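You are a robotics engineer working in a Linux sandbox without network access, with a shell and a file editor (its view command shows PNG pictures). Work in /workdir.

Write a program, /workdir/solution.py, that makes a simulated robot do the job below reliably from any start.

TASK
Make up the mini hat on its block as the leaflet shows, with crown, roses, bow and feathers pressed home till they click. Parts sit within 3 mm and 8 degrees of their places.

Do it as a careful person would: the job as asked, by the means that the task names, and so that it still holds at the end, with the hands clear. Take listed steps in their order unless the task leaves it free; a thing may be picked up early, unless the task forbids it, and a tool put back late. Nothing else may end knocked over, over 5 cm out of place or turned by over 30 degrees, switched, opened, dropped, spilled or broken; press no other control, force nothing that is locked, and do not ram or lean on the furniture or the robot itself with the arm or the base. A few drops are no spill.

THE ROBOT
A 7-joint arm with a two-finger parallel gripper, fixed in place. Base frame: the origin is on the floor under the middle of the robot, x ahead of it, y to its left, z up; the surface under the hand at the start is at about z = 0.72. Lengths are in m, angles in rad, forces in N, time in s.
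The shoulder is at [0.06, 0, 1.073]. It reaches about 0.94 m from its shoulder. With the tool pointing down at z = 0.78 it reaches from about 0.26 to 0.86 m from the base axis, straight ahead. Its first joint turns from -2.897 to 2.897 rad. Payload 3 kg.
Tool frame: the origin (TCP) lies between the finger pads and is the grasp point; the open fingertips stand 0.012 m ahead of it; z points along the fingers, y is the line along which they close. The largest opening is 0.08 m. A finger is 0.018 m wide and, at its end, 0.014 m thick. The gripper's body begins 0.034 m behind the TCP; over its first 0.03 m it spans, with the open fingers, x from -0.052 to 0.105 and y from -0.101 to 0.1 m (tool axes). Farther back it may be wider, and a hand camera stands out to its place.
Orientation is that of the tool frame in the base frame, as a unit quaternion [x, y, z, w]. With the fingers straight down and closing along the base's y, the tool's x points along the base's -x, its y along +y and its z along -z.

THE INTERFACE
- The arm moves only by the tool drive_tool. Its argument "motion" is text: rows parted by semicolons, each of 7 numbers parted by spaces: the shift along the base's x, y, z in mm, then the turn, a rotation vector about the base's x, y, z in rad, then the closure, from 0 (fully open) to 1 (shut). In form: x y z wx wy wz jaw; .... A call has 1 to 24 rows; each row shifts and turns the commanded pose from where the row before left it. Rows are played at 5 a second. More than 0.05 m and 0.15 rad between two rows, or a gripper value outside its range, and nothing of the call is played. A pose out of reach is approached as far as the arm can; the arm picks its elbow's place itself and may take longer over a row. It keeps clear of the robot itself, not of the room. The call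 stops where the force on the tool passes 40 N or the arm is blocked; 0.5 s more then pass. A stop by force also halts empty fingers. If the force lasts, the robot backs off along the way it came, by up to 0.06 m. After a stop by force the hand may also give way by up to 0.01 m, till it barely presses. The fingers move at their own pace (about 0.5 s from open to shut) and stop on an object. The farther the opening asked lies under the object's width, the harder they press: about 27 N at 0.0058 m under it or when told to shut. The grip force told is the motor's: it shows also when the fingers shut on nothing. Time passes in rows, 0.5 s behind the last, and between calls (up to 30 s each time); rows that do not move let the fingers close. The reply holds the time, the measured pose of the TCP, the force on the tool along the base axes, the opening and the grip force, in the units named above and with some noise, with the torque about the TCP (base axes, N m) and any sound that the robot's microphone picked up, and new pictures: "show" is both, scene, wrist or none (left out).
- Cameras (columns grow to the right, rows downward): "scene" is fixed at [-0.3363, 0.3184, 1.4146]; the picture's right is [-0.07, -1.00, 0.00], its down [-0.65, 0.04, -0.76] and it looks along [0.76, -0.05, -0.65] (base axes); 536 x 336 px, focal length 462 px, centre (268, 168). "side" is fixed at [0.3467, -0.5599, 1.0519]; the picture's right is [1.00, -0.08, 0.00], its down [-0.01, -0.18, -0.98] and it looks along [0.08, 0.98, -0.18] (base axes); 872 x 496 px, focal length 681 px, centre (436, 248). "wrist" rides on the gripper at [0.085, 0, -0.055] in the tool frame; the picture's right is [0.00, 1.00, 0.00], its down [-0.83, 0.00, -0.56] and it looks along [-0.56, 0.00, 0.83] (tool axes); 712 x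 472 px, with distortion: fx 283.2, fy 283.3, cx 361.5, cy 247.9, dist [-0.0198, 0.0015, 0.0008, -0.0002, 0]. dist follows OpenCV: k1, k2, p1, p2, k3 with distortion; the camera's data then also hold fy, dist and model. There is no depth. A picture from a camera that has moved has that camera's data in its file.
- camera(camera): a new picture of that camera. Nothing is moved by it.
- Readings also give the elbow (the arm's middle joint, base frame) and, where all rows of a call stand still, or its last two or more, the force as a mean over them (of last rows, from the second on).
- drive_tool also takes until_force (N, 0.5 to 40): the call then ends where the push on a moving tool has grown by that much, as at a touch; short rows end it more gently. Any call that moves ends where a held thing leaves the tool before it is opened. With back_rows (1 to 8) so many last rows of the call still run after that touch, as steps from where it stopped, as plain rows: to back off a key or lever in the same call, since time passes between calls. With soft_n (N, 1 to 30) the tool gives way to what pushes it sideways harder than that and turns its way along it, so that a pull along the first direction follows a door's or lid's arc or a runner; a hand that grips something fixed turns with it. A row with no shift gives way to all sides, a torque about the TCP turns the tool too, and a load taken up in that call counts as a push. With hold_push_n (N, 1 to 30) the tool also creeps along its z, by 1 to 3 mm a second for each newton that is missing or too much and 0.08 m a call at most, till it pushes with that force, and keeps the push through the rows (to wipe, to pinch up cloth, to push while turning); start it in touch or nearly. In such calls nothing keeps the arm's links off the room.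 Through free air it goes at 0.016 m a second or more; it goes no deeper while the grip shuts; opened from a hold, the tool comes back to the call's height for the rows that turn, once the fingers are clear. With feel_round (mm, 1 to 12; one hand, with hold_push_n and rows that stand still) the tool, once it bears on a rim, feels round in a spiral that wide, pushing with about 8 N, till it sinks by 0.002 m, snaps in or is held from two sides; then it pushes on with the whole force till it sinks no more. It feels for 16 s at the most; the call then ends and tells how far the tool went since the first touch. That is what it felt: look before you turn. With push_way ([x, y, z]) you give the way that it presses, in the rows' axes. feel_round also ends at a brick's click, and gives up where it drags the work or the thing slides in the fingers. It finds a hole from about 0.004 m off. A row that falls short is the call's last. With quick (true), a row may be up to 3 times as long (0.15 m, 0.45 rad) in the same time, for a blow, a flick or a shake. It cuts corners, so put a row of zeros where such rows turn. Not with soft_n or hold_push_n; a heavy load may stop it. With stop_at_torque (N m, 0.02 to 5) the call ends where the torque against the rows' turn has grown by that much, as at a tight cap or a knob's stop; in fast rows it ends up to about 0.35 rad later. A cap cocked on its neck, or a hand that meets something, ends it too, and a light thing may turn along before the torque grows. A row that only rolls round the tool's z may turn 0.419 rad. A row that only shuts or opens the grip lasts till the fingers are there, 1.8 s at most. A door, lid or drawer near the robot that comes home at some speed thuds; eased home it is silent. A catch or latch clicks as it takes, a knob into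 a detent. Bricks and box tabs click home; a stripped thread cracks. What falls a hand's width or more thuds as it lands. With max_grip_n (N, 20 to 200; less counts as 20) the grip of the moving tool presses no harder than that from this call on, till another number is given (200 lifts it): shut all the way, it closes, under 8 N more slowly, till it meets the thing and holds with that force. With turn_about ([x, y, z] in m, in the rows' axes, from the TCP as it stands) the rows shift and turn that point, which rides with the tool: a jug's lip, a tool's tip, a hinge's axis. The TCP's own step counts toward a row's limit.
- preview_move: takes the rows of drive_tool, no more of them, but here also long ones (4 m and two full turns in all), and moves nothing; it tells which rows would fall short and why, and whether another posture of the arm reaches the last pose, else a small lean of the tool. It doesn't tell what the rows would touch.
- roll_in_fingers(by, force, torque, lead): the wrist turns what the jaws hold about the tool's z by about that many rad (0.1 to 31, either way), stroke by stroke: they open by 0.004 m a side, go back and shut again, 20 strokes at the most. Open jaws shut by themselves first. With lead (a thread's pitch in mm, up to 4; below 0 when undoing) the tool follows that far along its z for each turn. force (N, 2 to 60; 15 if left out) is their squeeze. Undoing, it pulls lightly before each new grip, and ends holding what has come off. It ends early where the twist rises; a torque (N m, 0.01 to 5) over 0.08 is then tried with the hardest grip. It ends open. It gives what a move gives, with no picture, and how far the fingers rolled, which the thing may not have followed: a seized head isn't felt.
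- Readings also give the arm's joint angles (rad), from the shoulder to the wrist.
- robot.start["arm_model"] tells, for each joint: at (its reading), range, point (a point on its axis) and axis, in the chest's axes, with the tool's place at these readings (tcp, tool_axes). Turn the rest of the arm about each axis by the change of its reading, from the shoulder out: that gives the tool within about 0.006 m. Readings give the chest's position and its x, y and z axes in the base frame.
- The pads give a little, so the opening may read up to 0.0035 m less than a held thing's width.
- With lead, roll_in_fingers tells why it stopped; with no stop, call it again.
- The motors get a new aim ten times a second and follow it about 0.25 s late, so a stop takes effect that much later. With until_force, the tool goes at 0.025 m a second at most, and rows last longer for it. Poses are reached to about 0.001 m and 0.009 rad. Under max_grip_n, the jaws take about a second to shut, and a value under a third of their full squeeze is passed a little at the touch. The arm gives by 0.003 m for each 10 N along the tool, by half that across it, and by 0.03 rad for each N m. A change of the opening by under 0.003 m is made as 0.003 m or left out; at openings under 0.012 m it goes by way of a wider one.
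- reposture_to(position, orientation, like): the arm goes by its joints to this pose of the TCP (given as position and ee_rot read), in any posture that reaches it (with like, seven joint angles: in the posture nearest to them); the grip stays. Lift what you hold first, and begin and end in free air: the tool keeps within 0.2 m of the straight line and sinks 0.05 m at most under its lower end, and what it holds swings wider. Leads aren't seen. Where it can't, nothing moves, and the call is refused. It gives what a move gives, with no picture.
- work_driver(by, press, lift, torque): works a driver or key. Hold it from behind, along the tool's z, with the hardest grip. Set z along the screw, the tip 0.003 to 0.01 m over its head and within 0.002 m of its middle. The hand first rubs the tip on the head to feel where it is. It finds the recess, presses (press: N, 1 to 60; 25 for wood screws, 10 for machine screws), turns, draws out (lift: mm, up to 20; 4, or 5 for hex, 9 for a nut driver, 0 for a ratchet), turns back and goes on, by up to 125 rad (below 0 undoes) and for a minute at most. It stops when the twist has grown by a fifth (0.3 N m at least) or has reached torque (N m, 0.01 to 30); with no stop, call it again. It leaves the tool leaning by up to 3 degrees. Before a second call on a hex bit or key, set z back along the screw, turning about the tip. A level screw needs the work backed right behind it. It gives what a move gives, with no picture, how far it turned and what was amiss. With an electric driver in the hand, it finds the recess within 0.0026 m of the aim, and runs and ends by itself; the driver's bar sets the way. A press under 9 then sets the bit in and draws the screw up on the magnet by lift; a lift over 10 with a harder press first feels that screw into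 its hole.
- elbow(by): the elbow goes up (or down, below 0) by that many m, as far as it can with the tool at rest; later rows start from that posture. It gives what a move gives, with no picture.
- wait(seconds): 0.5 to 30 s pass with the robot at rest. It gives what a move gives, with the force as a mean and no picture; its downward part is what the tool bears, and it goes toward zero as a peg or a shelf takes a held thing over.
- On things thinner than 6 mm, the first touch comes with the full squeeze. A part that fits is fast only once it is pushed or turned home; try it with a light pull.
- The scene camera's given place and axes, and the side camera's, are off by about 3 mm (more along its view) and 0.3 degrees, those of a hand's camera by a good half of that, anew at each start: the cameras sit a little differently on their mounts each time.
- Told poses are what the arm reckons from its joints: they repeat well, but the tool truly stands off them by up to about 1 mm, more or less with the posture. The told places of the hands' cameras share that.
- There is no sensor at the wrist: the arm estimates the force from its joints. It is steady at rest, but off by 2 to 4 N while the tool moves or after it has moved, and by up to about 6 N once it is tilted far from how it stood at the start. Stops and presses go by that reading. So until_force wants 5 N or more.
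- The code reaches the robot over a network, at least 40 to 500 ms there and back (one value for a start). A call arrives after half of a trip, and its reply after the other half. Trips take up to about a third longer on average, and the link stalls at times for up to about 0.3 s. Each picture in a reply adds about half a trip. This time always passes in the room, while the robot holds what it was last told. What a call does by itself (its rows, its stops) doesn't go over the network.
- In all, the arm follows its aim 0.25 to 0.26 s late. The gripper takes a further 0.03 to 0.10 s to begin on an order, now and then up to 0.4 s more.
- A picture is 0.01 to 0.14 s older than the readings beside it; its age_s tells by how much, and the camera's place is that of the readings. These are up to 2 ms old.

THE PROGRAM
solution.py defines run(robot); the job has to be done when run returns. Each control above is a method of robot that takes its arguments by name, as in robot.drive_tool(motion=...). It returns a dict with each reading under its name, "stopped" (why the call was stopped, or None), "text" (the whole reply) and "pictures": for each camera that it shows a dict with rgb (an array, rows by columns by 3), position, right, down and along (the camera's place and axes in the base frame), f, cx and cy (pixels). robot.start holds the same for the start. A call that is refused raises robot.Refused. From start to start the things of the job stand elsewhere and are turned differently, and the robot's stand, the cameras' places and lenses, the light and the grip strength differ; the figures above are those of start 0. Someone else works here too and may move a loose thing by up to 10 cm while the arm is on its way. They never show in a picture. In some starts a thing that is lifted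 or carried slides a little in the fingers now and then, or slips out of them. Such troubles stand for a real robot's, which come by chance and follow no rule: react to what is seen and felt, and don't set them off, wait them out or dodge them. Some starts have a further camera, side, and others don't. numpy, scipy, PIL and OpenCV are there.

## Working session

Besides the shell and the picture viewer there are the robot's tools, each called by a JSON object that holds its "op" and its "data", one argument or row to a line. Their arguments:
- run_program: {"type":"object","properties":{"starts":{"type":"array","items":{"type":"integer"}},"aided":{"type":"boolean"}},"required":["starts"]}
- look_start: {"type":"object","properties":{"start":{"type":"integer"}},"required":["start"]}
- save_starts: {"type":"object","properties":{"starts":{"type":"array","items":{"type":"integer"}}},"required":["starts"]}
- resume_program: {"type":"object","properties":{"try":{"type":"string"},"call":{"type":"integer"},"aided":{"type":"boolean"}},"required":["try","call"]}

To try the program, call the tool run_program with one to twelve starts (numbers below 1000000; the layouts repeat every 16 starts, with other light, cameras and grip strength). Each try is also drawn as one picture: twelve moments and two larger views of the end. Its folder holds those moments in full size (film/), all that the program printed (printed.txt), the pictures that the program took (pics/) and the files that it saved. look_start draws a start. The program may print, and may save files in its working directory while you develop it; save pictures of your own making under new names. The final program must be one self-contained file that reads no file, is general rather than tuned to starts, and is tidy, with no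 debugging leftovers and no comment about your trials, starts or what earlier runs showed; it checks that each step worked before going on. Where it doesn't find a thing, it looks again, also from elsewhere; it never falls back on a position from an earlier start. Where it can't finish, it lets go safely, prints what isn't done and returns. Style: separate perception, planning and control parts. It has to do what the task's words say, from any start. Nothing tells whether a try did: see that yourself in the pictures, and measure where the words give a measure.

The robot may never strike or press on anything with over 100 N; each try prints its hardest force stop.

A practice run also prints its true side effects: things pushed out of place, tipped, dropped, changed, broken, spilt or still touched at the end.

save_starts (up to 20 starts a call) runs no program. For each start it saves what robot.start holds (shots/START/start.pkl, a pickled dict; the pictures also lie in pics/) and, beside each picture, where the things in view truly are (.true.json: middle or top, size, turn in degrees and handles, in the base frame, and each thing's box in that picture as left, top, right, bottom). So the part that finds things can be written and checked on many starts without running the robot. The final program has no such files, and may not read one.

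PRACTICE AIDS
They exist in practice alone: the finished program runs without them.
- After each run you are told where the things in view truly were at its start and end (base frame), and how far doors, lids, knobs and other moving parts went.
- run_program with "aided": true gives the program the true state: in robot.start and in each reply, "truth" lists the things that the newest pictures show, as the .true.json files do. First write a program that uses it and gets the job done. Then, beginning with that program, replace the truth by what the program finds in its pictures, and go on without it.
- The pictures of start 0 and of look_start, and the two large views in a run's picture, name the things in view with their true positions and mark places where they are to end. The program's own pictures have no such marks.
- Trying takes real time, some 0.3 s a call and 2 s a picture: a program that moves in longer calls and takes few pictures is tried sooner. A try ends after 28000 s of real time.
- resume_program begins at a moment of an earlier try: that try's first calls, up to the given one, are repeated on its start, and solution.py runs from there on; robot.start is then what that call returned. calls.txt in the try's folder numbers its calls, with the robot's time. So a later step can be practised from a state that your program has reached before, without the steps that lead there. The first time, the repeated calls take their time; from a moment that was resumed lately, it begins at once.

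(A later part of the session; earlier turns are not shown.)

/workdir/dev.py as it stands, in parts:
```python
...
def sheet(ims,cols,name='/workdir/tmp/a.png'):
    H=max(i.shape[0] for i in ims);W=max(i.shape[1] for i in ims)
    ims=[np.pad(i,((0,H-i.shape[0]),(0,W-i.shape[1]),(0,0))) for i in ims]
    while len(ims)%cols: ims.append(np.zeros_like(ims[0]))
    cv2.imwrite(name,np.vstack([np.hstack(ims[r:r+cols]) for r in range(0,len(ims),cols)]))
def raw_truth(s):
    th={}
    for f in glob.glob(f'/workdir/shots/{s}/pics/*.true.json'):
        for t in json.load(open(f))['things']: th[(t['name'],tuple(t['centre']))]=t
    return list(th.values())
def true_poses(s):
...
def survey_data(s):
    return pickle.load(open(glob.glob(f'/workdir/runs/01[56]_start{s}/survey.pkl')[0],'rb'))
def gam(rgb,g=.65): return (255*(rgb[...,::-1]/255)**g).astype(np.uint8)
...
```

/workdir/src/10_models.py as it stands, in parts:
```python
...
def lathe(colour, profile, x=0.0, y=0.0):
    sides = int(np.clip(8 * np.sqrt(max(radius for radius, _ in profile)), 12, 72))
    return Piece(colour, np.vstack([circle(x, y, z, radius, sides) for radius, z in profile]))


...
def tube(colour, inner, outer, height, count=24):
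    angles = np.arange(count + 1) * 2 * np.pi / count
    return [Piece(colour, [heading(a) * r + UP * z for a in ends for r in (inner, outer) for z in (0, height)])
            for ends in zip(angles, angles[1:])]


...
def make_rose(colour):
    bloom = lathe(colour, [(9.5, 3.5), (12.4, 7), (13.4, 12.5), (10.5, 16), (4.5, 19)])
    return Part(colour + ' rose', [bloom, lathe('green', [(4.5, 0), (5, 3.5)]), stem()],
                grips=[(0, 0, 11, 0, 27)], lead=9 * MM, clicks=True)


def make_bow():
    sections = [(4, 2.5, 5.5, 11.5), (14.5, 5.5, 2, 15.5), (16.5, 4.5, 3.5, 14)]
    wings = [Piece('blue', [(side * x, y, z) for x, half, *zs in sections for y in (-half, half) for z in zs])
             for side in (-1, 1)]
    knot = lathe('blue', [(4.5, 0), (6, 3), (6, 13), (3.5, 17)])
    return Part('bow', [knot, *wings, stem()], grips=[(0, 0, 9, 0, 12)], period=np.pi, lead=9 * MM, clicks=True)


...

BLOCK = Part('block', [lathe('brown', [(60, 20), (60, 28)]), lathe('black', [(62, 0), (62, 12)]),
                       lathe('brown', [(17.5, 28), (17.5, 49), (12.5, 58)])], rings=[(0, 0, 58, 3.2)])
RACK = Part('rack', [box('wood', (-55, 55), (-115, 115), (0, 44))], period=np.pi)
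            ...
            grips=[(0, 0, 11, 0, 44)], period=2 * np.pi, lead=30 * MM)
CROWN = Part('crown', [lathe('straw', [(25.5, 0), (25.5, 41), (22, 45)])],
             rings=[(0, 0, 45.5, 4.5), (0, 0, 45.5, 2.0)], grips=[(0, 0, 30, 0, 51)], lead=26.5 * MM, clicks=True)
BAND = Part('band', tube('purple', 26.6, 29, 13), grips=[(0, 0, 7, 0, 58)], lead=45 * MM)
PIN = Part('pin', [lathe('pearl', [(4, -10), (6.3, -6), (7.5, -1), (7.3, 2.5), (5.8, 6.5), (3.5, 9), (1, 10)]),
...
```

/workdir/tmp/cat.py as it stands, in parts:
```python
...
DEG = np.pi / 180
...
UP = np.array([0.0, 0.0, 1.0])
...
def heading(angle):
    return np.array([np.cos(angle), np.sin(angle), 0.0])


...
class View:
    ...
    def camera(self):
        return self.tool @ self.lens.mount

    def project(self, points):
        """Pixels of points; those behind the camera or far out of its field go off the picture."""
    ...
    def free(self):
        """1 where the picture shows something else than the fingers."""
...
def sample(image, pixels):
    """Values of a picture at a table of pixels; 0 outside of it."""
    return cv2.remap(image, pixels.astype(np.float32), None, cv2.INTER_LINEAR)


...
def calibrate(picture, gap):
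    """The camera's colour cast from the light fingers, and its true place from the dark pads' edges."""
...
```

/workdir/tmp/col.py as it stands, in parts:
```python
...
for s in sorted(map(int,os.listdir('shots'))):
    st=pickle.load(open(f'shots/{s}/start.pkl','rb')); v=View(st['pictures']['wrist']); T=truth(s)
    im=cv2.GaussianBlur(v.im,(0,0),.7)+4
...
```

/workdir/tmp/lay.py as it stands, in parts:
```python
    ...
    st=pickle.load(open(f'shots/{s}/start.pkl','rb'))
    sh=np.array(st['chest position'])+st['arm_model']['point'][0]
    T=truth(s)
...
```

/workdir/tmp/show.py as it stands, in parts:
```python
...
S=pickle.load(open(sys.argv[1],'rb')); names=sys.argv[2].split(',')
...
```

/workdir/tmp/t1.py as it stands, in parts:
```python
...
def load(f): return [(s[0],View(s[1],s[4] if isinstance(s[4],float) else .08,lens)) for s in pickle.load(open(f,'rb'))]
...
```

```bash
cd /workdir && cat dev.py tmp/t1.py tmp/calib.py src/t_dev.py src/t_survey.py tmp/st.py
```

```text
"""development helpers: loads the concatenated sources as a module"""
import glob,json,pickle,sys,time,types,os
import numpy as np, cv2
np.set_printoptions(precision=2,suppress=True,linewidth=170)
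_src=''.join(open(f).read() for f in sorted(glob.glob('/workdir/src/[0-9]*.py')))
open('/workdir/tmp/cat.py','w').write(_src)
exec(compile(_src,'/workdir/tmp/cat.py','exec'))
def sheet(ims,cols,name='/workdir/tmp/a.png'):
    H=max(i.shape[0] for i in ims);W=max(i.shape[1] for i in ims)
    ims=[np.pad(i,((0,H-i.shape[0]),(0,W-i.shape[1]),(0,0))) for i in ims]
    while len(ims)%cols: ims.append(np.zeros_like(ims[0]))
    cv2.imwrite(name,np.vstack([np.hstack(ims[r:r+cols]) for r in range(0,len(ims),cols)]))
def raw_truth(s):
    th={}
    for f in glob.glob(f'/workdir/shots/{s}/pics/*.true.json'):
        for t in json.load(open(f))['things']: th[(t['name'],tuple(t['centre']))]=t
    return list(th.values())
def true_poses(s):
    T=raw_truth(s%16); out={}
    for t in T:
        c=np.array(t['centre']); y=t['yaw']*DEG; n=t['name']
        for k,nm in (('block','hat block'),('brim','straw hat brim'),('crown','straw hat crown'),('band','hat band')):
            if n==nm: out[k]=upright([c[0],c[1],.72],y)
        if n=='pearl hatpin':
            a=heading(y+np.pi/2); out['pin']=pose([*(c-a*.0175)[:2],.7275],turn(UP*(y-np.pi/2))@turn([0,82*DEG,0]))
        if n=='hat bow':
            F=upright([c[0],c[1],.764],y); F=F@pose([-.03,.03,0]); out['rack']=shifted(F,-UP*.044)
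            for k,(x,yy) in {'red rose':(30,-90),'yellow rose':(-30,-90),'pink rose':(-30,-30),'bow':(30,-30),'left feather':(-30,90),'right feather':(30,90)}.items(): out[k]=F@pose([x*MM,yy*MM,0])
    return out
def survey_data(s):
    return pickle.load(open(glob.glob(f'/workdir/runs/01[56]_start{s}/survey.pkl')[0],'rb'))
def gam(rgb,g=.65): return (255*(rgb[...,::-1]/255)**g).astype(np.uint8)
def overlay(view,uv,k=3,box=None,pad=15,cols=None):
    x0,y0,x1,y1=box if box else (max(0,int(uv[:,0].min()-pad)),max(0,int(uv[:,1].min()-pad)),int(uv[:,0].max()+pad),int(uv[:,1].max()+pad))
    im=cv2.resize(gam(view.rgb[y0:y1,x0:x1]),None,fx=k,fy=k,interpolation=cv2.INTER_CUBIC)
    for i,p in enumerate(uv): cv2.circle(im,tuple(np.round(((p-[x0,y0])+.5)*k-.5).astype(int)),1,(0,255,0) if cols is None else cols[i],-1)
    return im
import sys; sys.path.insert(0,'.')
from dev import *
S,p0=survey_data(6); lens=calibrate(p0,.08); TP=true_poses(6)
P={p.name:p for p in [BLOCK,RACK,BRIM,CROWN,BAND,PIN,*TRIMMINGS]}
def load(f): return [(s[0],View(s[1],s[4] if isinstance(s[4],float) else .08,lens)) for s in pickle.load(open(f,'rb'))]
if __name__=='__main__':
  A=load('runs/003_start6/close6.pkl'); B=load('runs/005_start6/close.pkl'); C=load('runs/006_start6/close.pkl'); D=load('runs/011_start6/close.pkl')
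  sets={'block':A[0:4],'brim':A[4:8],'band':A[8:11],'crown':B[6:10],'pin':A[14:17],'red rose':A[17:21],'pink rose':A[17:21],'bow':B[10:14],'left feather':A[21:25],'rack':A[17:25]}
  ims=[]
  for n,V in sets.items():
    V=[v for _,v in V]; oth=[(P[k],T) for k,T in TP.items() if k!=n]
    t=time.time(); f=fit(P[n],shifted(TP[n],[.002,-.002,0]),V,spread(3,3,0,0,0,5 if P[n].period or n=='pin' else 0),oth); t=time.time()-t
    print(n,((f.pose-TP[n])[:3,3]*1000),'%.1f'%(wrap(yaw_of(f.pose)-yaw_of(TP[n]))/DEG),'sup %.2f col %.2f n %d t %.2f'%(f.support,f.colour,f.seen,t))
    for v in V[:2]:
        uv=v.project(outline(P[n],f.pose,v,oth)[0])
        if len(uv): ims.append(overlay(v,uv,k=min(6,290/(np.ptp(uv,axis=0).max()+16)),pad=8))
  sheet(ims,5)
import sys; sys.path.insert(0,'.'); sys.path.insert(0,'tmp')
from t1 import *
from scipy.optimize import least_squares
import dev
class LP:
    def __init__(s,c): s.corners=np.array(c,float)*MM
def calib(make,x0,groups,name,sig=1.5,Ls=(6,4,3,2)):
    """groups: (pose, views, others, doubt, axes)"""
    x0=np.array(x0,float); x=x0.copy(); poses=[g[0] for g in groups]
    for L in Ls:
        part=make(x); obs=[]
        def shapes(part): return [p.corners for p in part.pieces]+[circle(*r,96)*MM for r in part.rings]
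        for gi,(g,T) in enumerate(zip(groups,poses)):
            for v in g[1]:
                pts,n,c=outline(part,T,v,g[2])
                if len(pts)<3: continue
                uv=v.project(pts); steps,ch,cl=edge_profiles(v,uv,n,L); ins,out=colour_profiles(v,uv,n,c,steps)
                off,pk=nearest_edges(steps,np.linalg.norm(ch,axis=2)*(cl>.5)*(.2+ins*(1-.7*out*(L>2))),L)
                sup=np.array([(v.project(apply(T,s))@n.T).max(0)-np.sum(uv*n,1)+0.02*np.linalg.norm(apply(T,s)[:,None]-pts,axis=2).min(0)*1000 for s in shapes(part)])
                k=np.argmin(abs(sup),0); obs.append((gi,v,n,np.sum(uv*n,1)+off,k,np.sqrt(pk/(pk+.04))))
        G=len(groups)
        def mv(gi,y):
            g=groups[gi]; m=y*g[3]; c=apply(poses[gi],part.middle); return pose(c+g[4]@m[:3],turn(g[4]@m[3:]))@pose(-c)@poses[gi]
        cache={}
        def res(y):
            key=y[:len(x)].tobytes()
            if key not in cache:
                old=Part.__post_init__; Part.__post_init__=lambda s:None
                cache[key]=shapes(make(y[:len(x)])); Part.__post_init__=old
            sh=cache[key]; r=[]; Ts=[mv(gi,y[len(x)+6*gi:len(x)+6*gi+6]) for gi in range(G)]
            for gi,v,n,e,k,w in obs:
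                o=np.zeros(len(e))
                for j in set(k): o[k==j]=(v.project(apply(Ts[gi],sh[j]))@n[k==j].T).max(0)
                r.append((o-e)*w)
            return np.concatenate(r+[(y[:len(x)]-x0)/sig*.5,y[len(x):]*.5])
        s=least_squares(res,np.r_[x,np.zeros(6*G)],loss='soft_l1',f_scale=L/8,max_nfev=8,diff_step=None)
        poses=[mv(gi,s.x[len(x)+6*gi:len(x)+6*gi+6]) for gi in range(G)]; x=s.x[:len(x)]
    print(name,x,'res %.2f'%np.median(abs(s.fun)))
    part=make(x); ims=[]
    for g,T in zip(groups,poses):
        D=inverse(g[0])@T; print('   ',D[:3,3]*1000,rotvec(D[:3,:3])/DEG)
        for v in g[1][:2]:
            uv=v.project(outline(part,T,v,g[2])[0])
            if len(uv): ims.append(overlay(v,uv,k=min(6,230/(np.ptp(uv,axis=0).max()+16)),pad=8))
    return ims
A=load('runs/003_start6/close6.pkl'); B=load('runs/005_start6/close.pkl'); C=load('runs/006_start6/close.pkl'); D=load('runs/011_start6/close.pkl'); E=load('runs/010_start6/close.pkl'); F=load('runs/014_start6/close.pkl'); G9=load('runs/009_start6/close.pkl')
vs=lambda L:[v for _,v in L]
oth=lambda n:[(P[k],T) for k,T in TP.items() if k!=n]
flat=spread(2,2,0,0,0,3); I=np.eye(3); free=spread(2,1,2,2,3,2)
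def held(L,name,off,k=0,flip=0):
    v=[v for n,v in L if n==name][k]; return (v.tool@pose(np.array(off)*MM,FINGERS_DOWN@turn(UP*flip)),[v],[],free,v.tool[:3,:3])
if __name__=='__main__':
  low=vs(B[0:6]); ims=[]
  if 'a' in sys.argv[1]:
    ims+=calib(lambda x:Part('b',[lathe('brown',[(x[0],x[1]),(x[0],28)]),lathe('black',[(x[2],0),(x[2],x[3])]),lathe('brown',[(17.5,28),(17.5,49),(12.5,58)])],rings=[(0,0,x[4],x[5])]),[62,20,62,12,58,3.2],[(TP['block'],vs(A[:4])+low,oth('block'),flat,I)],'block')
    ims+=calib(lambda x:Part('c',[lathe('straw',[(x[0],0),(x[1],x[2]),(x[3],x[4])])],rings=[(0,0,x[5],x[6]),(0,0,x[7],x[8])]),[25.5,25.5,41,22,45,45.5,4.5,45.5,2],[(TP['crown'],vs(B[6:10]),oth('crown'),flat,I),held(G9,'crown_held',(0,0,31.3)),(upright([.4573,-.0178,.7515]),[v for n,v in E if n in('band_done','red_hover')]+[F[-1][1]],[(BAND,upright([.4573,-.0178,.7525]))],flat,I)],'crown')
    ims+=calib(lambda x:Part('c',tube('purple',*x)),[26.6,29,13],[(TP['band'],vs(A[8:11]),oth('band'),flat,I),held(E,'band_held',(0,0,15))],'band')
  if 'b' in sys.argv[1]:
    def rose(c): return lambda x:Part('r',[lathe(c,[(x[0],x[1]),(x[2],7),(x[3],x[4]),(x[5],x[6]),(4.5,19)]),lathe('green',[(4.5,0),(5,3.5)]),lathe('green',[(x[7],-9),(x[8],-7),(x[8],0)])])
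    for c in ('red','pink','yellow'):
        ims+=calib(rose(c),[10.5,3.5,13.2,14.5,13,11,17,1.2,1.8],[(TP[c+' rose'],vs(A[17:21])+low,oth(c+' rose'),flat,I),held(E,c+'_held',(0,0,12.5))],c)
    def bow(x):
        sec=[(4,x[0],x[1],x[2]),(x[3],x[4],x[5],x[6]),(x[7],x[8],x[9],x[10])]
        return Part('bow',[lathe('blue',[(x[11],0),(x[12],3),(x[12],x[13]),(x[14],x[15])]),*[Piece('blue',[(sd*a,y,z) for a,h,*zs in sec for y in(-h,h) for z in zs]) for sd in(-1,1)],stem()])
    ims+=calib(bow,[2.5,5.5,11.5,14.5,5.5,2,16.5,16.5,4.5,3.5,15,4.5,6,13,3.5,17],[(TP['bow'],vs(B[10:14])+vs(A[17:21])+low,oth('bow'),flat,I),held(D,'bow_held',(0,0,15.4))],'bow')
  if 'c' in sys.argv[1]:
    def pin(x): return Part('p',[lathe('pearl',[(x[0],x[1]),(x[2],-6.5),(x[3],-3),(x[4],0),(x[5],3),(x[6],6),(x[7],8.5),(1.5,x[8])]),lathe('steel',[(x[9],-45),(x[10],-43),(x[10],-10)])])
    v=F[4][1]; h=pose([-.0035,0,.0086],turn([0,np.pi+37*DEG,0]))
    ims+=calib(pin,[4,-10,6,7.2,7.5,7.1,6,3.8,10,.7,1.4],[(TP['pin'],vs(A[14:17]),oth('pin'),flat,I),(pose([.5785,.2015,.7275],turn(UP*-90*DEG)@turn([0,82*DEG,0])),vs(F[:3]),[],flat,I),(v.tool@turn4 if 0 else v.tool@h@pose(axes=turn([5*DEG,0,0])),[v],[],spread(2,1,2,5,3,5),v.tool[:3,:3])],'pin',Ls=(9,6,4,3,2))
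    def fe(x):
        bl=[[(-1.5,16),(1.5,16),(x[0],32),(x[1],30),(x[2],48),(x[3],48)],[(x[2],48),(x[3],48),(x[4],64),(x[5],64),(x[6],75),(x[7],80)]]
        return Part('f',[lathe('brass',[(x[8],0),(x[9],x[10]),(x[11],x[12])]),*[Piece('vane',[(a,y,z) for a,z in b for y in(-.6,.6)]) for b in bl],stem()])
    ims+=calib(fe,[-8,8,-8,15,-1,20,8,22,6,6,13,3,16],[(TP['left feather'],vs(A[21:25])+low,oth('left feather'),flat,I),held(D,'feather_held',(3,0,52)),held(D,'feather_held',(-3,0,52),1,np.pi)],'feather')
  sheet(ims,7)
import pickle
class Dev:
    def __init__(s, robot):
        s.r=robot; s.last=robot.start; s.aim=s.tool; s.jaw=0.0 if robot.start['finger_gap']>.078 else (1.0 if robot.start['finger_force']>5 else 1-robot.start['finger_gap']/.08); s.log=open('log.txt','w'); s.S=[]
    @property
    def tool(s): return pose(s.last['position'],Rotation.from_quat(s.last['ee_rot']).as_matrix())
    def say(s,*a): print(*a,file=s.log,flush=True)
    def rows(s,poses,tag='',**k):
        out=[];a=s.aim
        for p in poses:
            out.append(' '.join('%.5f'%v for v in [*(p[:3,3]-a[:3,3])*1000,*rotvec(p[:3,:3]@a[:3,:3].T),s.jaw])); a=p
        s.aim=a
        while out:
            s.last=s.r.drive_tool(motion=';'.join(out[:24]),**k); out=out[24:]
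            if s.last['stopped']: break
        if s.last['stopped'] or 'hold_push_n' in k or 'soft_n' in k: s.aim=s.tool
        r=s.last
        ex={k:v for k,v in r.items() if not k.startswith(('joints allow','stopped in','mean')) and k not in('t','position','ee_rot','ft_force','ft_torque','finger_gap','finger_force','joint angles','elbow','chest position','chest axes','stopped','text','pictures','truth')}
        s.say(tag,'t',r['t'],'p',r['position'],'F',r['ft_force'],'T',r['ft_torque'],'gap',r['finger_gap'],r['finger_force'],'q',r['joint angles'],(r['stopped'] or '')[:150].replace('the force on the tool changed by as much as was asked; the commanded pose now lies on the row\'s line, as far along as the tool got','UF'),ex or '')
        return r
    def go(s,T,step=.045,tag='',hold=0,**k): return s.rows(glide(s.aim,T,step)+[T]*hold,tag,**k)
    def by(s,d,step=.045,tag='',**k): return s.go(shifted(s.aim,np.array(d,float)),step,tag,**k)
    def grip(s,w,tag='grip',**k): s.jaw=float(np.clip(1-w/.08,0,1)); return s.rows([s.aim]*2,tag,**k)
    def pic(s,name,truth=False):
        r=s.r.camera(camera='wrist'); s.S.append((name,r['pictures']['wrist'],s.last['position'],s.last['ee_rot'],s.last['finger_gap'],r.get('truth')))
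        pickle.dump(s.S,open('close.pkl','wb'))
    def truth(s,*names):
        T=s.r.camera(camera='scene').get('truth',[])+s.r.camera(camera='wrist').get('truth',[])
        T=list({(t['name'],tuple(t['centre'])):t for t in T}.values())
        for t in T:
            if any(n in t['name'] for n in names): s.say('   truth',t['name'],t['centre'],t['yaw'],t['tilt'])
        return T
    def over(s,T,z=.9,tag='over'):
        s.by([0,0,max(0,z-s.aim[2,3])],tag='up'); U=T.copy(); U[2,3]=z; s.go(U,tag=tag)
def run(robot):
    d=Dev(robot)
    def prev(T):
        a=d.aim; out=[]
        for p in glide(a,T,.3,.7):
            out.append(' '.join('%.5f'%v for v in [*(p[:3,3]-a[:3,3])*1000,*rotvec(p[:3,:3]@a[:3,:3].T),0])); a=p
        return 'would fall short' not in robot.preview_move(motion=';'.join(out))
    sc=robot.start['pictures']['scene']
    aim=sc['position']+sc['along']*(TABLE_Z-sc['position'][2])/sc['along'][2]
    b=bearing(aim); S=[]
    d.by([0,0,max(0,1.06-d.aim[2,3])])
    A=b+np.linspace(-32,32,6)*DEG
    if bearing(d.aim[:3,3])>b: A=A[::-1]
    for rad,lean,angs in ((.45,0,A),(.52,28,A[::-1])):
        for a in angs:
            p=SHOULDER+heading(a)*rad; p[2]=1.06
            T=pose(p,tool_axes(a,-heading(a+np.pi/2)*lean*DEG))
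            if not prev(T): d.say('skip',a,lean); continue
            d.go(T,hold=1)
            S.append(robot.camera(camera='wrist')['pictures']['wrist'])
    pickle.dump((S,robot.start['pictures']['wrist']),open('survey.pkl','wb'))
import sys; sys.path.insert(0,'.')
from geo import *
def stereo(a,b):
    base=b.p-a.p; L=np.linalg.norm(base); ex=base/L
    ez=a.R[:,2]+b.R[:,2]; ez-=ex*(ez@ex); ez/=np.linalg.norm(ez); R=np.array([ex,np.cross(ez,ex),ez])
    f=283.; W,H=860,480; D=160
    u,v=np.meshgrid(np.arange(W)-W/2,np.arange(H)-H/2)
    rays=np.dstack([u/f,v/f,np.ones_like(u)])@R
    ims=[];ok=[]
    for w in (a,b):
        m=np.full(w.rgb.shape[:2],255,np.uint8); m[310:,:285]=0; m[310:,440:]=0; m[455:]=0
        uv=w.project(w.p+rays).astype(np.float32)
        g=cv2.GaussianBlur(w.rgb,(0,0),0.8)
        ims.append(cv2.remap(g,uv[...,0],uv[...,1],cv2.INTER_LINEAR,borderMode=cv2.BORDER_REPLICATE)); ok.append(cv2.erode(cv2.remap(m,uv[...,0],uv[...,1],cv2.INTER_NEAREST),np.ones((9,9)))>0)
    sg=cv2.StereoSGBM_create(0,D,5,P1=8*75,P2=32*75,disp12MaxDiff=1,uniquenessRatio=15,speckleWindowSize=60,speckleRange=1)
    d=sg.compute(*ims)/16.
    g=cv2.cvtColor(ims[0],cv2.COLOR_RGB2GRAY).astype(np.float32)
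    tex=cv2.blur(abs(cv2.Sobel(g,-1,1,0))/8,(3,3))
    yy,xx=np.nonzero((d>10)&ok[0]&(tex>2.5)); dd=d[yy,xx]
    k=ok[1][yy,np.clip(xx-dd.round().astype(int),0,W-1)]
    P=a.p+rays[yy,xx]*(f*L/dd)[:,None]
    return P[k]
if __name__=='__main__':
  import time
  ims=[]
  for s in (0,9,12,14):
    S,_=pickle.load(open(f'runs/007_start{s}/survey.pkl','rb'))
    V=[View(p) for p in S]; t=time.time()
    C=[stereo(a,b) for a,b in zip(V,V[1:]) if np.linalg.norm(a.p-b.p)>.04]
    print(time.time()-t)
    from scipy.spatial import cKDTree
    C=[c[(c[:,2]>.73)&(c[:,2]<1.05)] for c in C]
    T=[cKDTree(c) for c in C]
    P=np.vstack([c[sum((t.query(c,distance_upper_bound=.008)[0]<1) for t in T)>=2] for c in C]); print(len(P))
    c=V[3].p[:2]*1.3
    P=P[np.argsort(P[:,2])]
    im=np.zeros((450,450,3),np.uint8); ij=((P[:,:2]-c)*400+225).astype(int); k=(ij>=0).all(1)&(ij<450).all(1)
    col=cv2.applyColorMap(np.clip((P[:,2]-.72)/.2*255,0,255).astype(np.uint8)[:,None],cv2.COLORMAP_JET)[:,0]
    im[449-ij[k,1],ij[k,0]]=col[k]; ims.append(im)
  sheet(ims,4,'tmp/a.png')
```

```bash
cd /workdir && cat > tmp/v.py <<'E'
import sys; sys.path.insert(0,'.')
from dev import *
s=int(sys.argv[1]); S,p0=survey_data(s)
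idx=[int(a) for a in sys.argv[2].split(',')]
sheet([gam(S[i]['rgb']) for i in idx],2)
E
python tmp/v.py 6 1,4,7,10; cat tmp/show.py; python - <<'E'
import sys; sys.path.insert(0,'.')
from dev import *
for t in raw_truth(6): print(t['name'],t['centre'],t.get('size'),t['yaw'])
E
```

```text
import sys; sys.path.insert(0,'.')
from geo import *
S=pickle.load(open(sys.argv[1],'rb')); names=sys.argv[2].split(',')
x0,y0,x1,y1=map(int,sys.argv[3].split(',')) if len(sys.argv)>3 else (220,150,510,420); k=float(sys.argv[4]) if len(sys.argv)>4 else 1.7
ims=[]
for s in S:
    if s[0] in names:
        im=cv2.resize((255*(s[1]['rgb'][y0:y1,x0:x1,::-1]/255)**.6).astype(np.uint8),None,fx=k,fy=k,interpolation=cv2.INTER_CUBIC); cv2.putText(im,s[0],(3,15),0,.5,(0,0,255),1); ims.append(im)
sheet(ims,3,'tmp/a.png')
hat block [0.457, -0.017, 0.749] [0.124, 0.124, 0.058] 89.0
straw hat brim [0.483, 0.339, 0.729] [0.16, 0.16, 0.018] 60.0
hat band [0.658, 0.221, 0.726] [0.058, 0.058, 0.013] -73.0
pearl hatpin [0.673, 0.005, 0.725] [0.015, 0.015, 0.055] 5.0
straw hat crown [0.629, 0.115, 0.743] [0.051, 0.051, 0.046] -92.0
hat feather [0.672, -0.139, 0.799] [0.033, 0.012, 0.089] -78.0
hat rose [0.507, -0.228, 0.769] [0.027, 0.027, 0.028] -78.0
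hat rose [0.554, -0.157, 0.769] [0.027, 0.027, 0.028] -78.0
hat rose [0.495, -0.169, 0.769] [0.027, 0.027, 0.028] -78.0
hat bow [0.566, -0.215, 0.768] [0.033, 0.012, 0.026] -78.0
hat feather [0.685, -0.198, 0.799] [0.033, 0.012, 0.089] -78.0
mini hat leaflet [0.843, 0.04, 0.853] [0.42, 0.193, 0.265] -91.0
trimmings block [0.589, -0.18, 0.742] [0.11, 0.23, 0.044] -78.0
```

View /workdir/tmp/a.png

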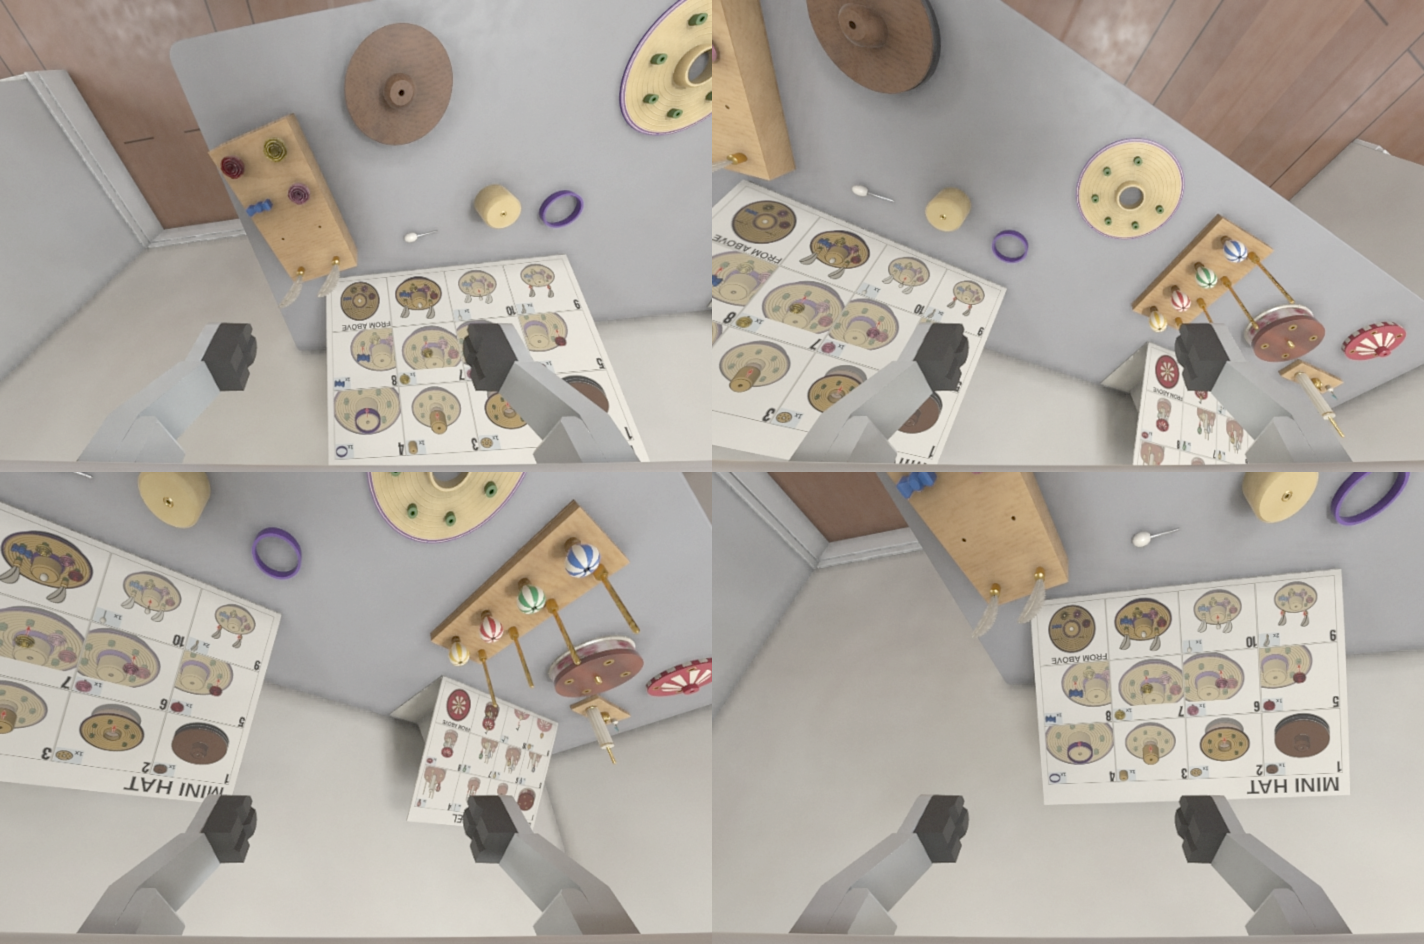

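```bash
cd /workdir && cat > tmp/leaf.py <<'E'
import sys; sys.path.insert(0,'.')
from dev import *
ims=[]
for s in range(16):
    S,p0=survey_data(s); lens=calibrate(p0,.08)
    L=[t for t in raw_truth(s) if t['name']=='mini hat leaflet'][0]
    y=L['yaw']*DEG; c=np.array(L['centre'])
    ex=heading(y); back=heading(y+np.pi/2); ev=back*np.sin(27*DEG)+UP*np.cos(27*DEG)
    c=c-back*0.026
    u,v=np.meshgrid(np.linspace(-.02,.22,440),np.linspace(-.04,-.16,220))
    X=c+u[...,None]*ex+v[...,None]*ev
    best=None
    for p in S:
        V=View(p,.08,lens); uv=V.project(X); fr=sample(V.free(),uv).mean(); area=cv2.contourArea(uv[[0,0,-1,-1],[0,-1,-1,0]].astype(np.float32))
        sc=fr**8*area
        if best is None or sc>best[0]: best=(sc,gam(sample(V.rgb,uv),.8))
    im=best[1]; cv2.putText(im,str(s),(3,15),0,.6,(0,0,255),2); ims.append(im)
sheet(ims,4)
E
python tmp/leaf.py
```

```text
Traceback (most recent call last):
  File "/workdir/tmp/leaf.py", line 6, in <module>
    L=[t for t in raw_truth(s) if t['name']=='mini hat leaflet'][0]
      ~~~~~~~~~~~~~~~~~~~~~~~~~~~~~~~~~~~~~~~~~~~~~~~~~~~~~~~~~~^^^
IndexError: list index out of range
```

View /workdir/tmp/a.png

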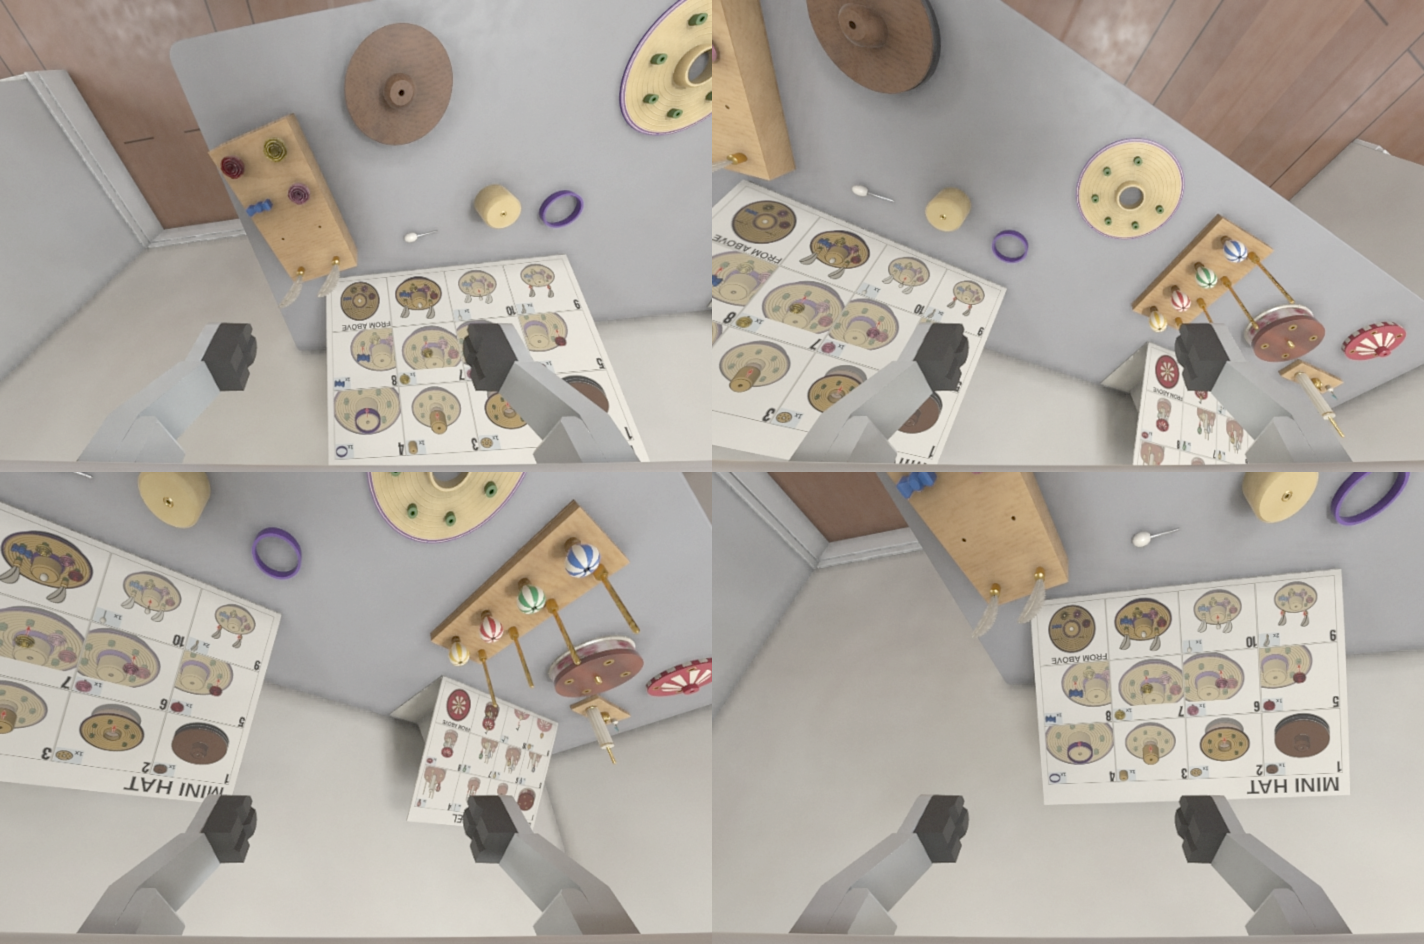

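```bash
cd /workdir && python - <<'E'
import re
s=open('tmp/leaf.py').read()
s=s.replace("L=[t for t in raw_truth(s) if t['name']=='mini hat leaflet'][0]","L=[t for k in (s,s+16,s+32) for t in raw_truth(k) if t['name']=='mini hat leaflet']\n    if not L: print('none',s,[t['name'] for t in raw_truth(s)]); continue\n    L=L[0]")
open('tmp/leaf.py','w').write(s)
E
python tmp/leaf.py
```

```text
none 0 ['hat block', 'straw hat brim', 'hat band', 'pearl hatpin', 'straw hat crown', 'hat feather', 'hat rose', 'hat rose', 'hat rose', 'hat bow', 'hat feather', 'trimmings block']
none 2 ['hat block', 'straw hat brim', 'hat band', 'pearl hatpin', 'straw hat crown', 'hat feather', 'hat rose', 'hat rose', 'hat rose', 'hat bow', 'hat feather', 'trimmings block']
none 4 ['hat block', 'straw hat brim', 'hat band', 'pearl hatpin', 'straw hat crown', 'hat feather', 'hat rose', 'hat rose', 'hat rose', 'hat bow', 'hat feather', 'little balloon', 'little balloon', 'brass pole', 'brass pole', 'little balloon']
none 5 ['hat block', 'straw hat brim', 'hat band', 'pearl hatpin', 'straw hat crown', 'hat feather', 'hat rose', 'hat rose', 'hat rose', 'hat bow', 'hat feather']
none 7 ['hat block', 'straw hat brim', 'hat band', 'pearl hatpin', 'straw hat crown', 'hat feather', 'hat rose', 'hat rose', 'hat rose', 'hat bow', 'hat feather']
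none 8 ['hat block', 'straw hat brim', 'hat band', 'pearl hatpin', 'straw hat crown', 'hat feather', 'hat rose', 'hat rose', 'hat rose', 'hat bow', 'hat feather', 'trimmings block']
none 9 ['hat block', 'straw hat brim', 'hat band', 'pearl hatpin', 'straw hat crown', 'hat feather', 'hat rose', 'hat rose', 'hat rose', 'hat bow', 'hat feather', 'little balloon', 'little balloon', 'brass pole', 'brass pole', 'little balloon']
none 11 ['hat block', 'straw hat brim', 'hat band', 'pearl hatpin', 'straw hat crown', 'hat feather', 'hat rose', 'hat rose', 'hat rose', 'hat bow', 'hat feather', 'little balloon', 'little balloon', 'brass pole', 'little balloon', 'brass pole']
none 13 ['hat block', 'straw hat brim', 'hat band', 'pearl hatpin', 'straw hat crown', 'hat feather', 'hat rose', 'hat rose', 'hat rose', 'hat bow', 'hat feather', 'little balloon', 'little balloon', 'brass pole', 'little balloon', 'brass pole']
none 14 ['hat block', 'straw hat brim', 'hat band', 'pearl hatpin', 'straw hat crown', 'hat feather', 'hat rose', 'hat rose', 'hat rose', 'hat bow', 'hat feather', 'little balloon', 'little balloon', 'little balloon', 'brass pole', 'little balloon']
none 15 ['hat block', 'straw hat brim', 'hat band', 'pearl hatpin', 'straw hat crown', 'hat feather', 'hat rose', 'hat rose', 'hat rose', 'hat bow', 'hat feather', 'trimmings block']
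```

View /workdir/tmp/a.png

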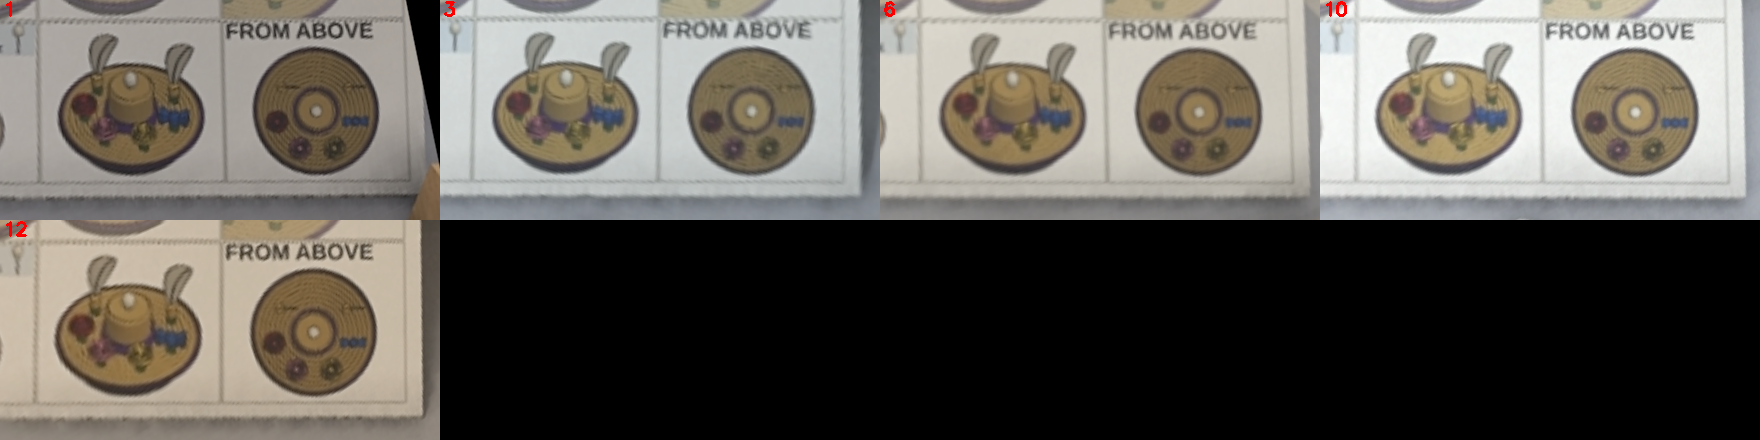

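```bash
cd /workdir && cat > tmp/leaf2.py <<'E'
import sys; sys.path.insert(0,'.')
from dev import *
s=10
S,p0=survey_data(s); lens=calibrate(p0,.08)
L=[t for k in (s,s+16,s+32) for t in raw_truth(k) if t['name']=='mini hat leaflet'][0]
y=L['yaw']*DEG; c=np.array(L['centre']); ex=heading(y); back=heading(y+np.pi/2); ev=back*np.sin(27*DEG)+UP*np.cos(27*DEG); c=c-back*0.026
u,v=np.meshgrid(np.linspace(-.22,.22,660),np.linspace(.16,-.16,480)); X=c+u[...,None]*ex+v[...,None]*ev
best=max(((sample(View(p,.08,lens).free(),View(p,.08,lens).project(X)).mean(),i) for i,p in enumerate(S)))
V=View(S[best[1]],.08,lens); ref=sample(V.rgb,V.project(X))
sift=cv2.SIFT_create(); k0,d0=sift.detectAndCompute(cv2.cvtColor(ref,cv2.COLOR_RGB2GRAY),None)
ims=[]
for s in (0,2,4,5,7,8,9,11,13,14,15):
    S,p0=survey_data(s); best=None
    for p in S[5:]:
        im=cv2.resize(p['rgb'],None,fx=2,fy=2,interpolation=cv2.INTER_CUBIC)
        k,d=sift.detectAndCompute(cv2.cvtColor(im,cv2.COLOR_RGB2GRAY),None)
        m=[a for a,b in cv2.BFMatcher().knnMatch(d0,d,2) if a.distance<.8*b.distance]
        if len(m)<8: continue
        H,inl=cv2.findHomography(np.float32([k0[a.queryIdx].pt for a in m]),np.float32([k[a.trainIdx].pt for a in m]),cv2.RANSAC,4)
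        if H is not None and (best is None or inl.sum()>best[0]): best=(inl.sum(),cv2.warpPerspective(im,H,(660,480),flags=cv2.WARP_INVERSE_MAP|cv2.INTER_LINEAR))
    im=cv2.resize(gam(best[1][310:,320:],.8),None,fx=1.25,fy=1.25); cv2.putText(im,str(s),(3,15),0,.6,(0,0,255),2); ims.append(im)
sheet(ims,4)
E
python tmp/leaf2.py
```

```text
(no output)
```

View /workdir/tmp/a.png

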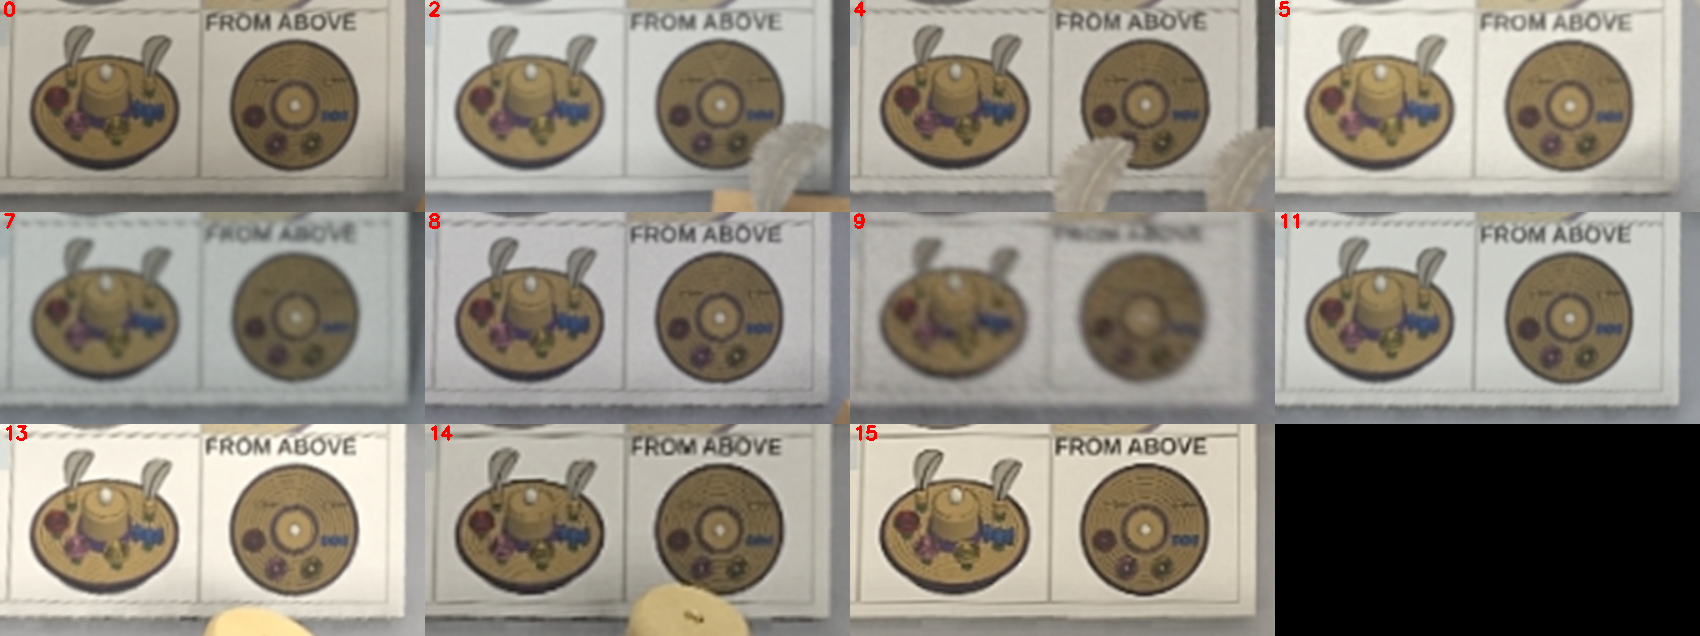

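```bash
cd /workdir && python - <<'E'
s=open('src/10_models.py').read()
s=s.replace("[(9.5, 3.5), (12.4, 7), (13.4, 12.5), (10.5, 16), (4.5, 19)]","[(8.5, 3.5), (12.6, 7), (13.7, 14), (11.3, 16.8), (4.5, 19)]")
s=s.replace("[(4, 2.5, 5.5, 11.5), (14.5, 5.5, 2, 15.5), (16.5, 4.5, 3.5, 14)]","[(4, 2.9, 4.8, 12.4), (14, 5.5, 2.5, 16.6), (16.4, 4, 4.5, 15.5)]")
s=s.replace("[(4.5, 0), (6, 3), (6, 13), (3.5, 17)]","[(4, 0), (5.6, 3), (5.6, 13), (4, 16.3)]")
s=s.replace("lathe('brown', [(60, 20), (60, 28)]), lathe('black', [(62, 0), (62, 12)])","lathe('brown', [(62, 20.7), (62, 28)]), lathe('black', [(61.5, 0), (61.5, 8.4)])")
s=s.replace("rings=[(0, 0, 58, 3.2)]","rings=[(0, 0, 58.1, 3.28)]")
s=s.replace("[(25.5, 0), (25.5, 41), (22, 45)]","[(25.5, 0), (25.5, 42.2), (22.2, 46)]").replace("rings=[(0, 0, 45.5, 4.5), (0, 0, 45.5, 2.0)]","rings=[(0, 0, 46.1, 4.5), (0, 0, 46.1, 2.0)]")
s=s.replace("tube('purple', 26.6, 29, 13)","tube('purple', 26.65, 29.3, 13.3)")
open('src/10_models.py','w').write(s)
E
cat > tmp/pins.py <<'E'
import sys; sys.path.insert(0,'.')
from dev import *
import pickle
ims=[]
for s in range(16):
    S,p0=survey_data(s); lens=calibrate(p0,.08); T=true_poses(s)
    st=pickle.load(open(f'shots/{s}/start.pkl','rb')); print(s,st['chest position'],st['chest axes'][0],st['position'],st['arm_model']['joints'][1]['point'] if 'joints' in st['arm_model'] else '')
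    V=[View(p,.08,lens) for p in S]; c=T['pin'][:3,3]
    V=[v for v in V if sample(v.free(),v.project(c)[None,None])[0,0]>0]
    V.sort(key=lambda v:np.linalg.norm(v.camera[:3,3]-c))
    for v in V[:3]:
        u=v.project(c); im=cv2.resize(gam(cv2.getRectSubPix(v.rgb,(70,70),tuple(map(float,u))),.8),None,fx=2,fy=2,interpolation=cv2.INTER_CUBIC); cv2.putText(im,str(s),(3,15),0,.6,(0,0,255),2); ims.append(im)
sheet(ims,12)
E
python tmp/pins.py; python -c "
import pickle; st=pickle.load(open('/workdir/shots/0/start.pkl','rb')); print(st['arm_model'])"
```

```text
0 [-0.0, -0.0, 1.073] [1.0, 0.0002, 0.0] [0.4748, 0.1004, 1.0321] 
1 [0.0002, -0.0, 1.0731] [1.0, 0.0, 0.0] [0.368, 0.3159, 1.0329] 
2 [-0.0001, -0.0001, 1.073] [1.0, 0.0002, 0.0] [0.4673, 0.1351, 0.9969] 
3 [0.0, 0.0002, 1.073] [1.0, 0.0, 0.0] [0.5089, 0.234, 0.9814] 
4 [0.0001, -0.0, 1.073] [1.0, 0.0002, 0.0] [0.0044, 0.385, 0.9757] 
5 [0.0, 0.0, 1.073] [1.0, 0.0, 0.0] [0.398, 0.1479, 0.98] 
6 [-0.0001, 0.0, 1.073] [1.0, -0.0004, 0.0] [0.5338, 0.0868, 0.9781] 
7 [-0.0, 0.0, 1.0731] [1.0, 0.0002, 0.0] [0.2328, 0.3185, 1.037] 
8 [-0.0001, -0.0001, 1.073] [1.0, 0.0, 0.0] [0.4462, 0.0618, 1.0465] 
9 [-0.0001, -0.0001, 1.0728] [1.0, 0.0, 0.0] [-0.2304, 0.5104, 0.9776] 
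10 [0.0, 0.0001, 1.0731] [1.0, 0.0002, 0.0] [0.5052, 0.2104, 1.0468] 
11 [0.0001, -0.0002, 1.0731] [1.0, 0.0, 0.0] [0.1246, 0.4847, 1.0232] 
12 [0.0001, -0.0001, 1.0731] [1.0, 0.0, 0.0] [0.4362, 0.2113, 0.9985] 
13 [-0.0002, -0.0, 1.0729] [1.0, 0.0002, 0.0] [0.1596, 0.4046, 1.0478] 
14 [0.0001, 0.0001, 1.0731] [1.0, 0.0, 0.0] [0.3502, 0.4363, 1.0637] 
15 [0.0, -0.0001, 1.073] [1.0, 0.0002, 0.0] [0.5007, -0.0148, 1.0279] 
{'at': [0.22096, -0.31643, 0.01623, 2.51799, 0.00593, 0.94003, 0.23265], 'range': [[-2.86234, 2.86234], [-1.72788, 1.72788], [-2.86234, 2.86234], [0.10472, 3.03687], [-2.86234, 2.86234], [-0.57596, 3.12414], [-3.64774, 2.07694]], 'point': [[0.06, 0.0, 0.0], [0.06, 0.0, 0.0], [-0.0359, -0.0215, 0.3003], [0.0403, -0.0031, 0.326], [0.3892, 0.0802, 0.1661], [0.3892, 0.0802, 0.1661], [0.4748, 0.1004, 0.0591]], 'axis': [[0.0, 0.0, 1.0], [-0.2191, 0.9757, 0.0], [-0.3036, -0.0682, 0.9504], [-0.2341, 0.9722, -0.0051], [0.7858, 0.1862, -0.5899], [-0.2307, 0.973, -0.0002], [-0.0001, -0.0002, -1.0]], 'slides': [False, False, False, False, False, False, False], 'tcp': [0.4748, 0.1004, -0.0409], 'tool_axes': [[-1.0, -0.0002, 0.0001], [-0.0002, 1.0, -0.0002], [-0.0001, -0.0002, -1.0]]}
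```

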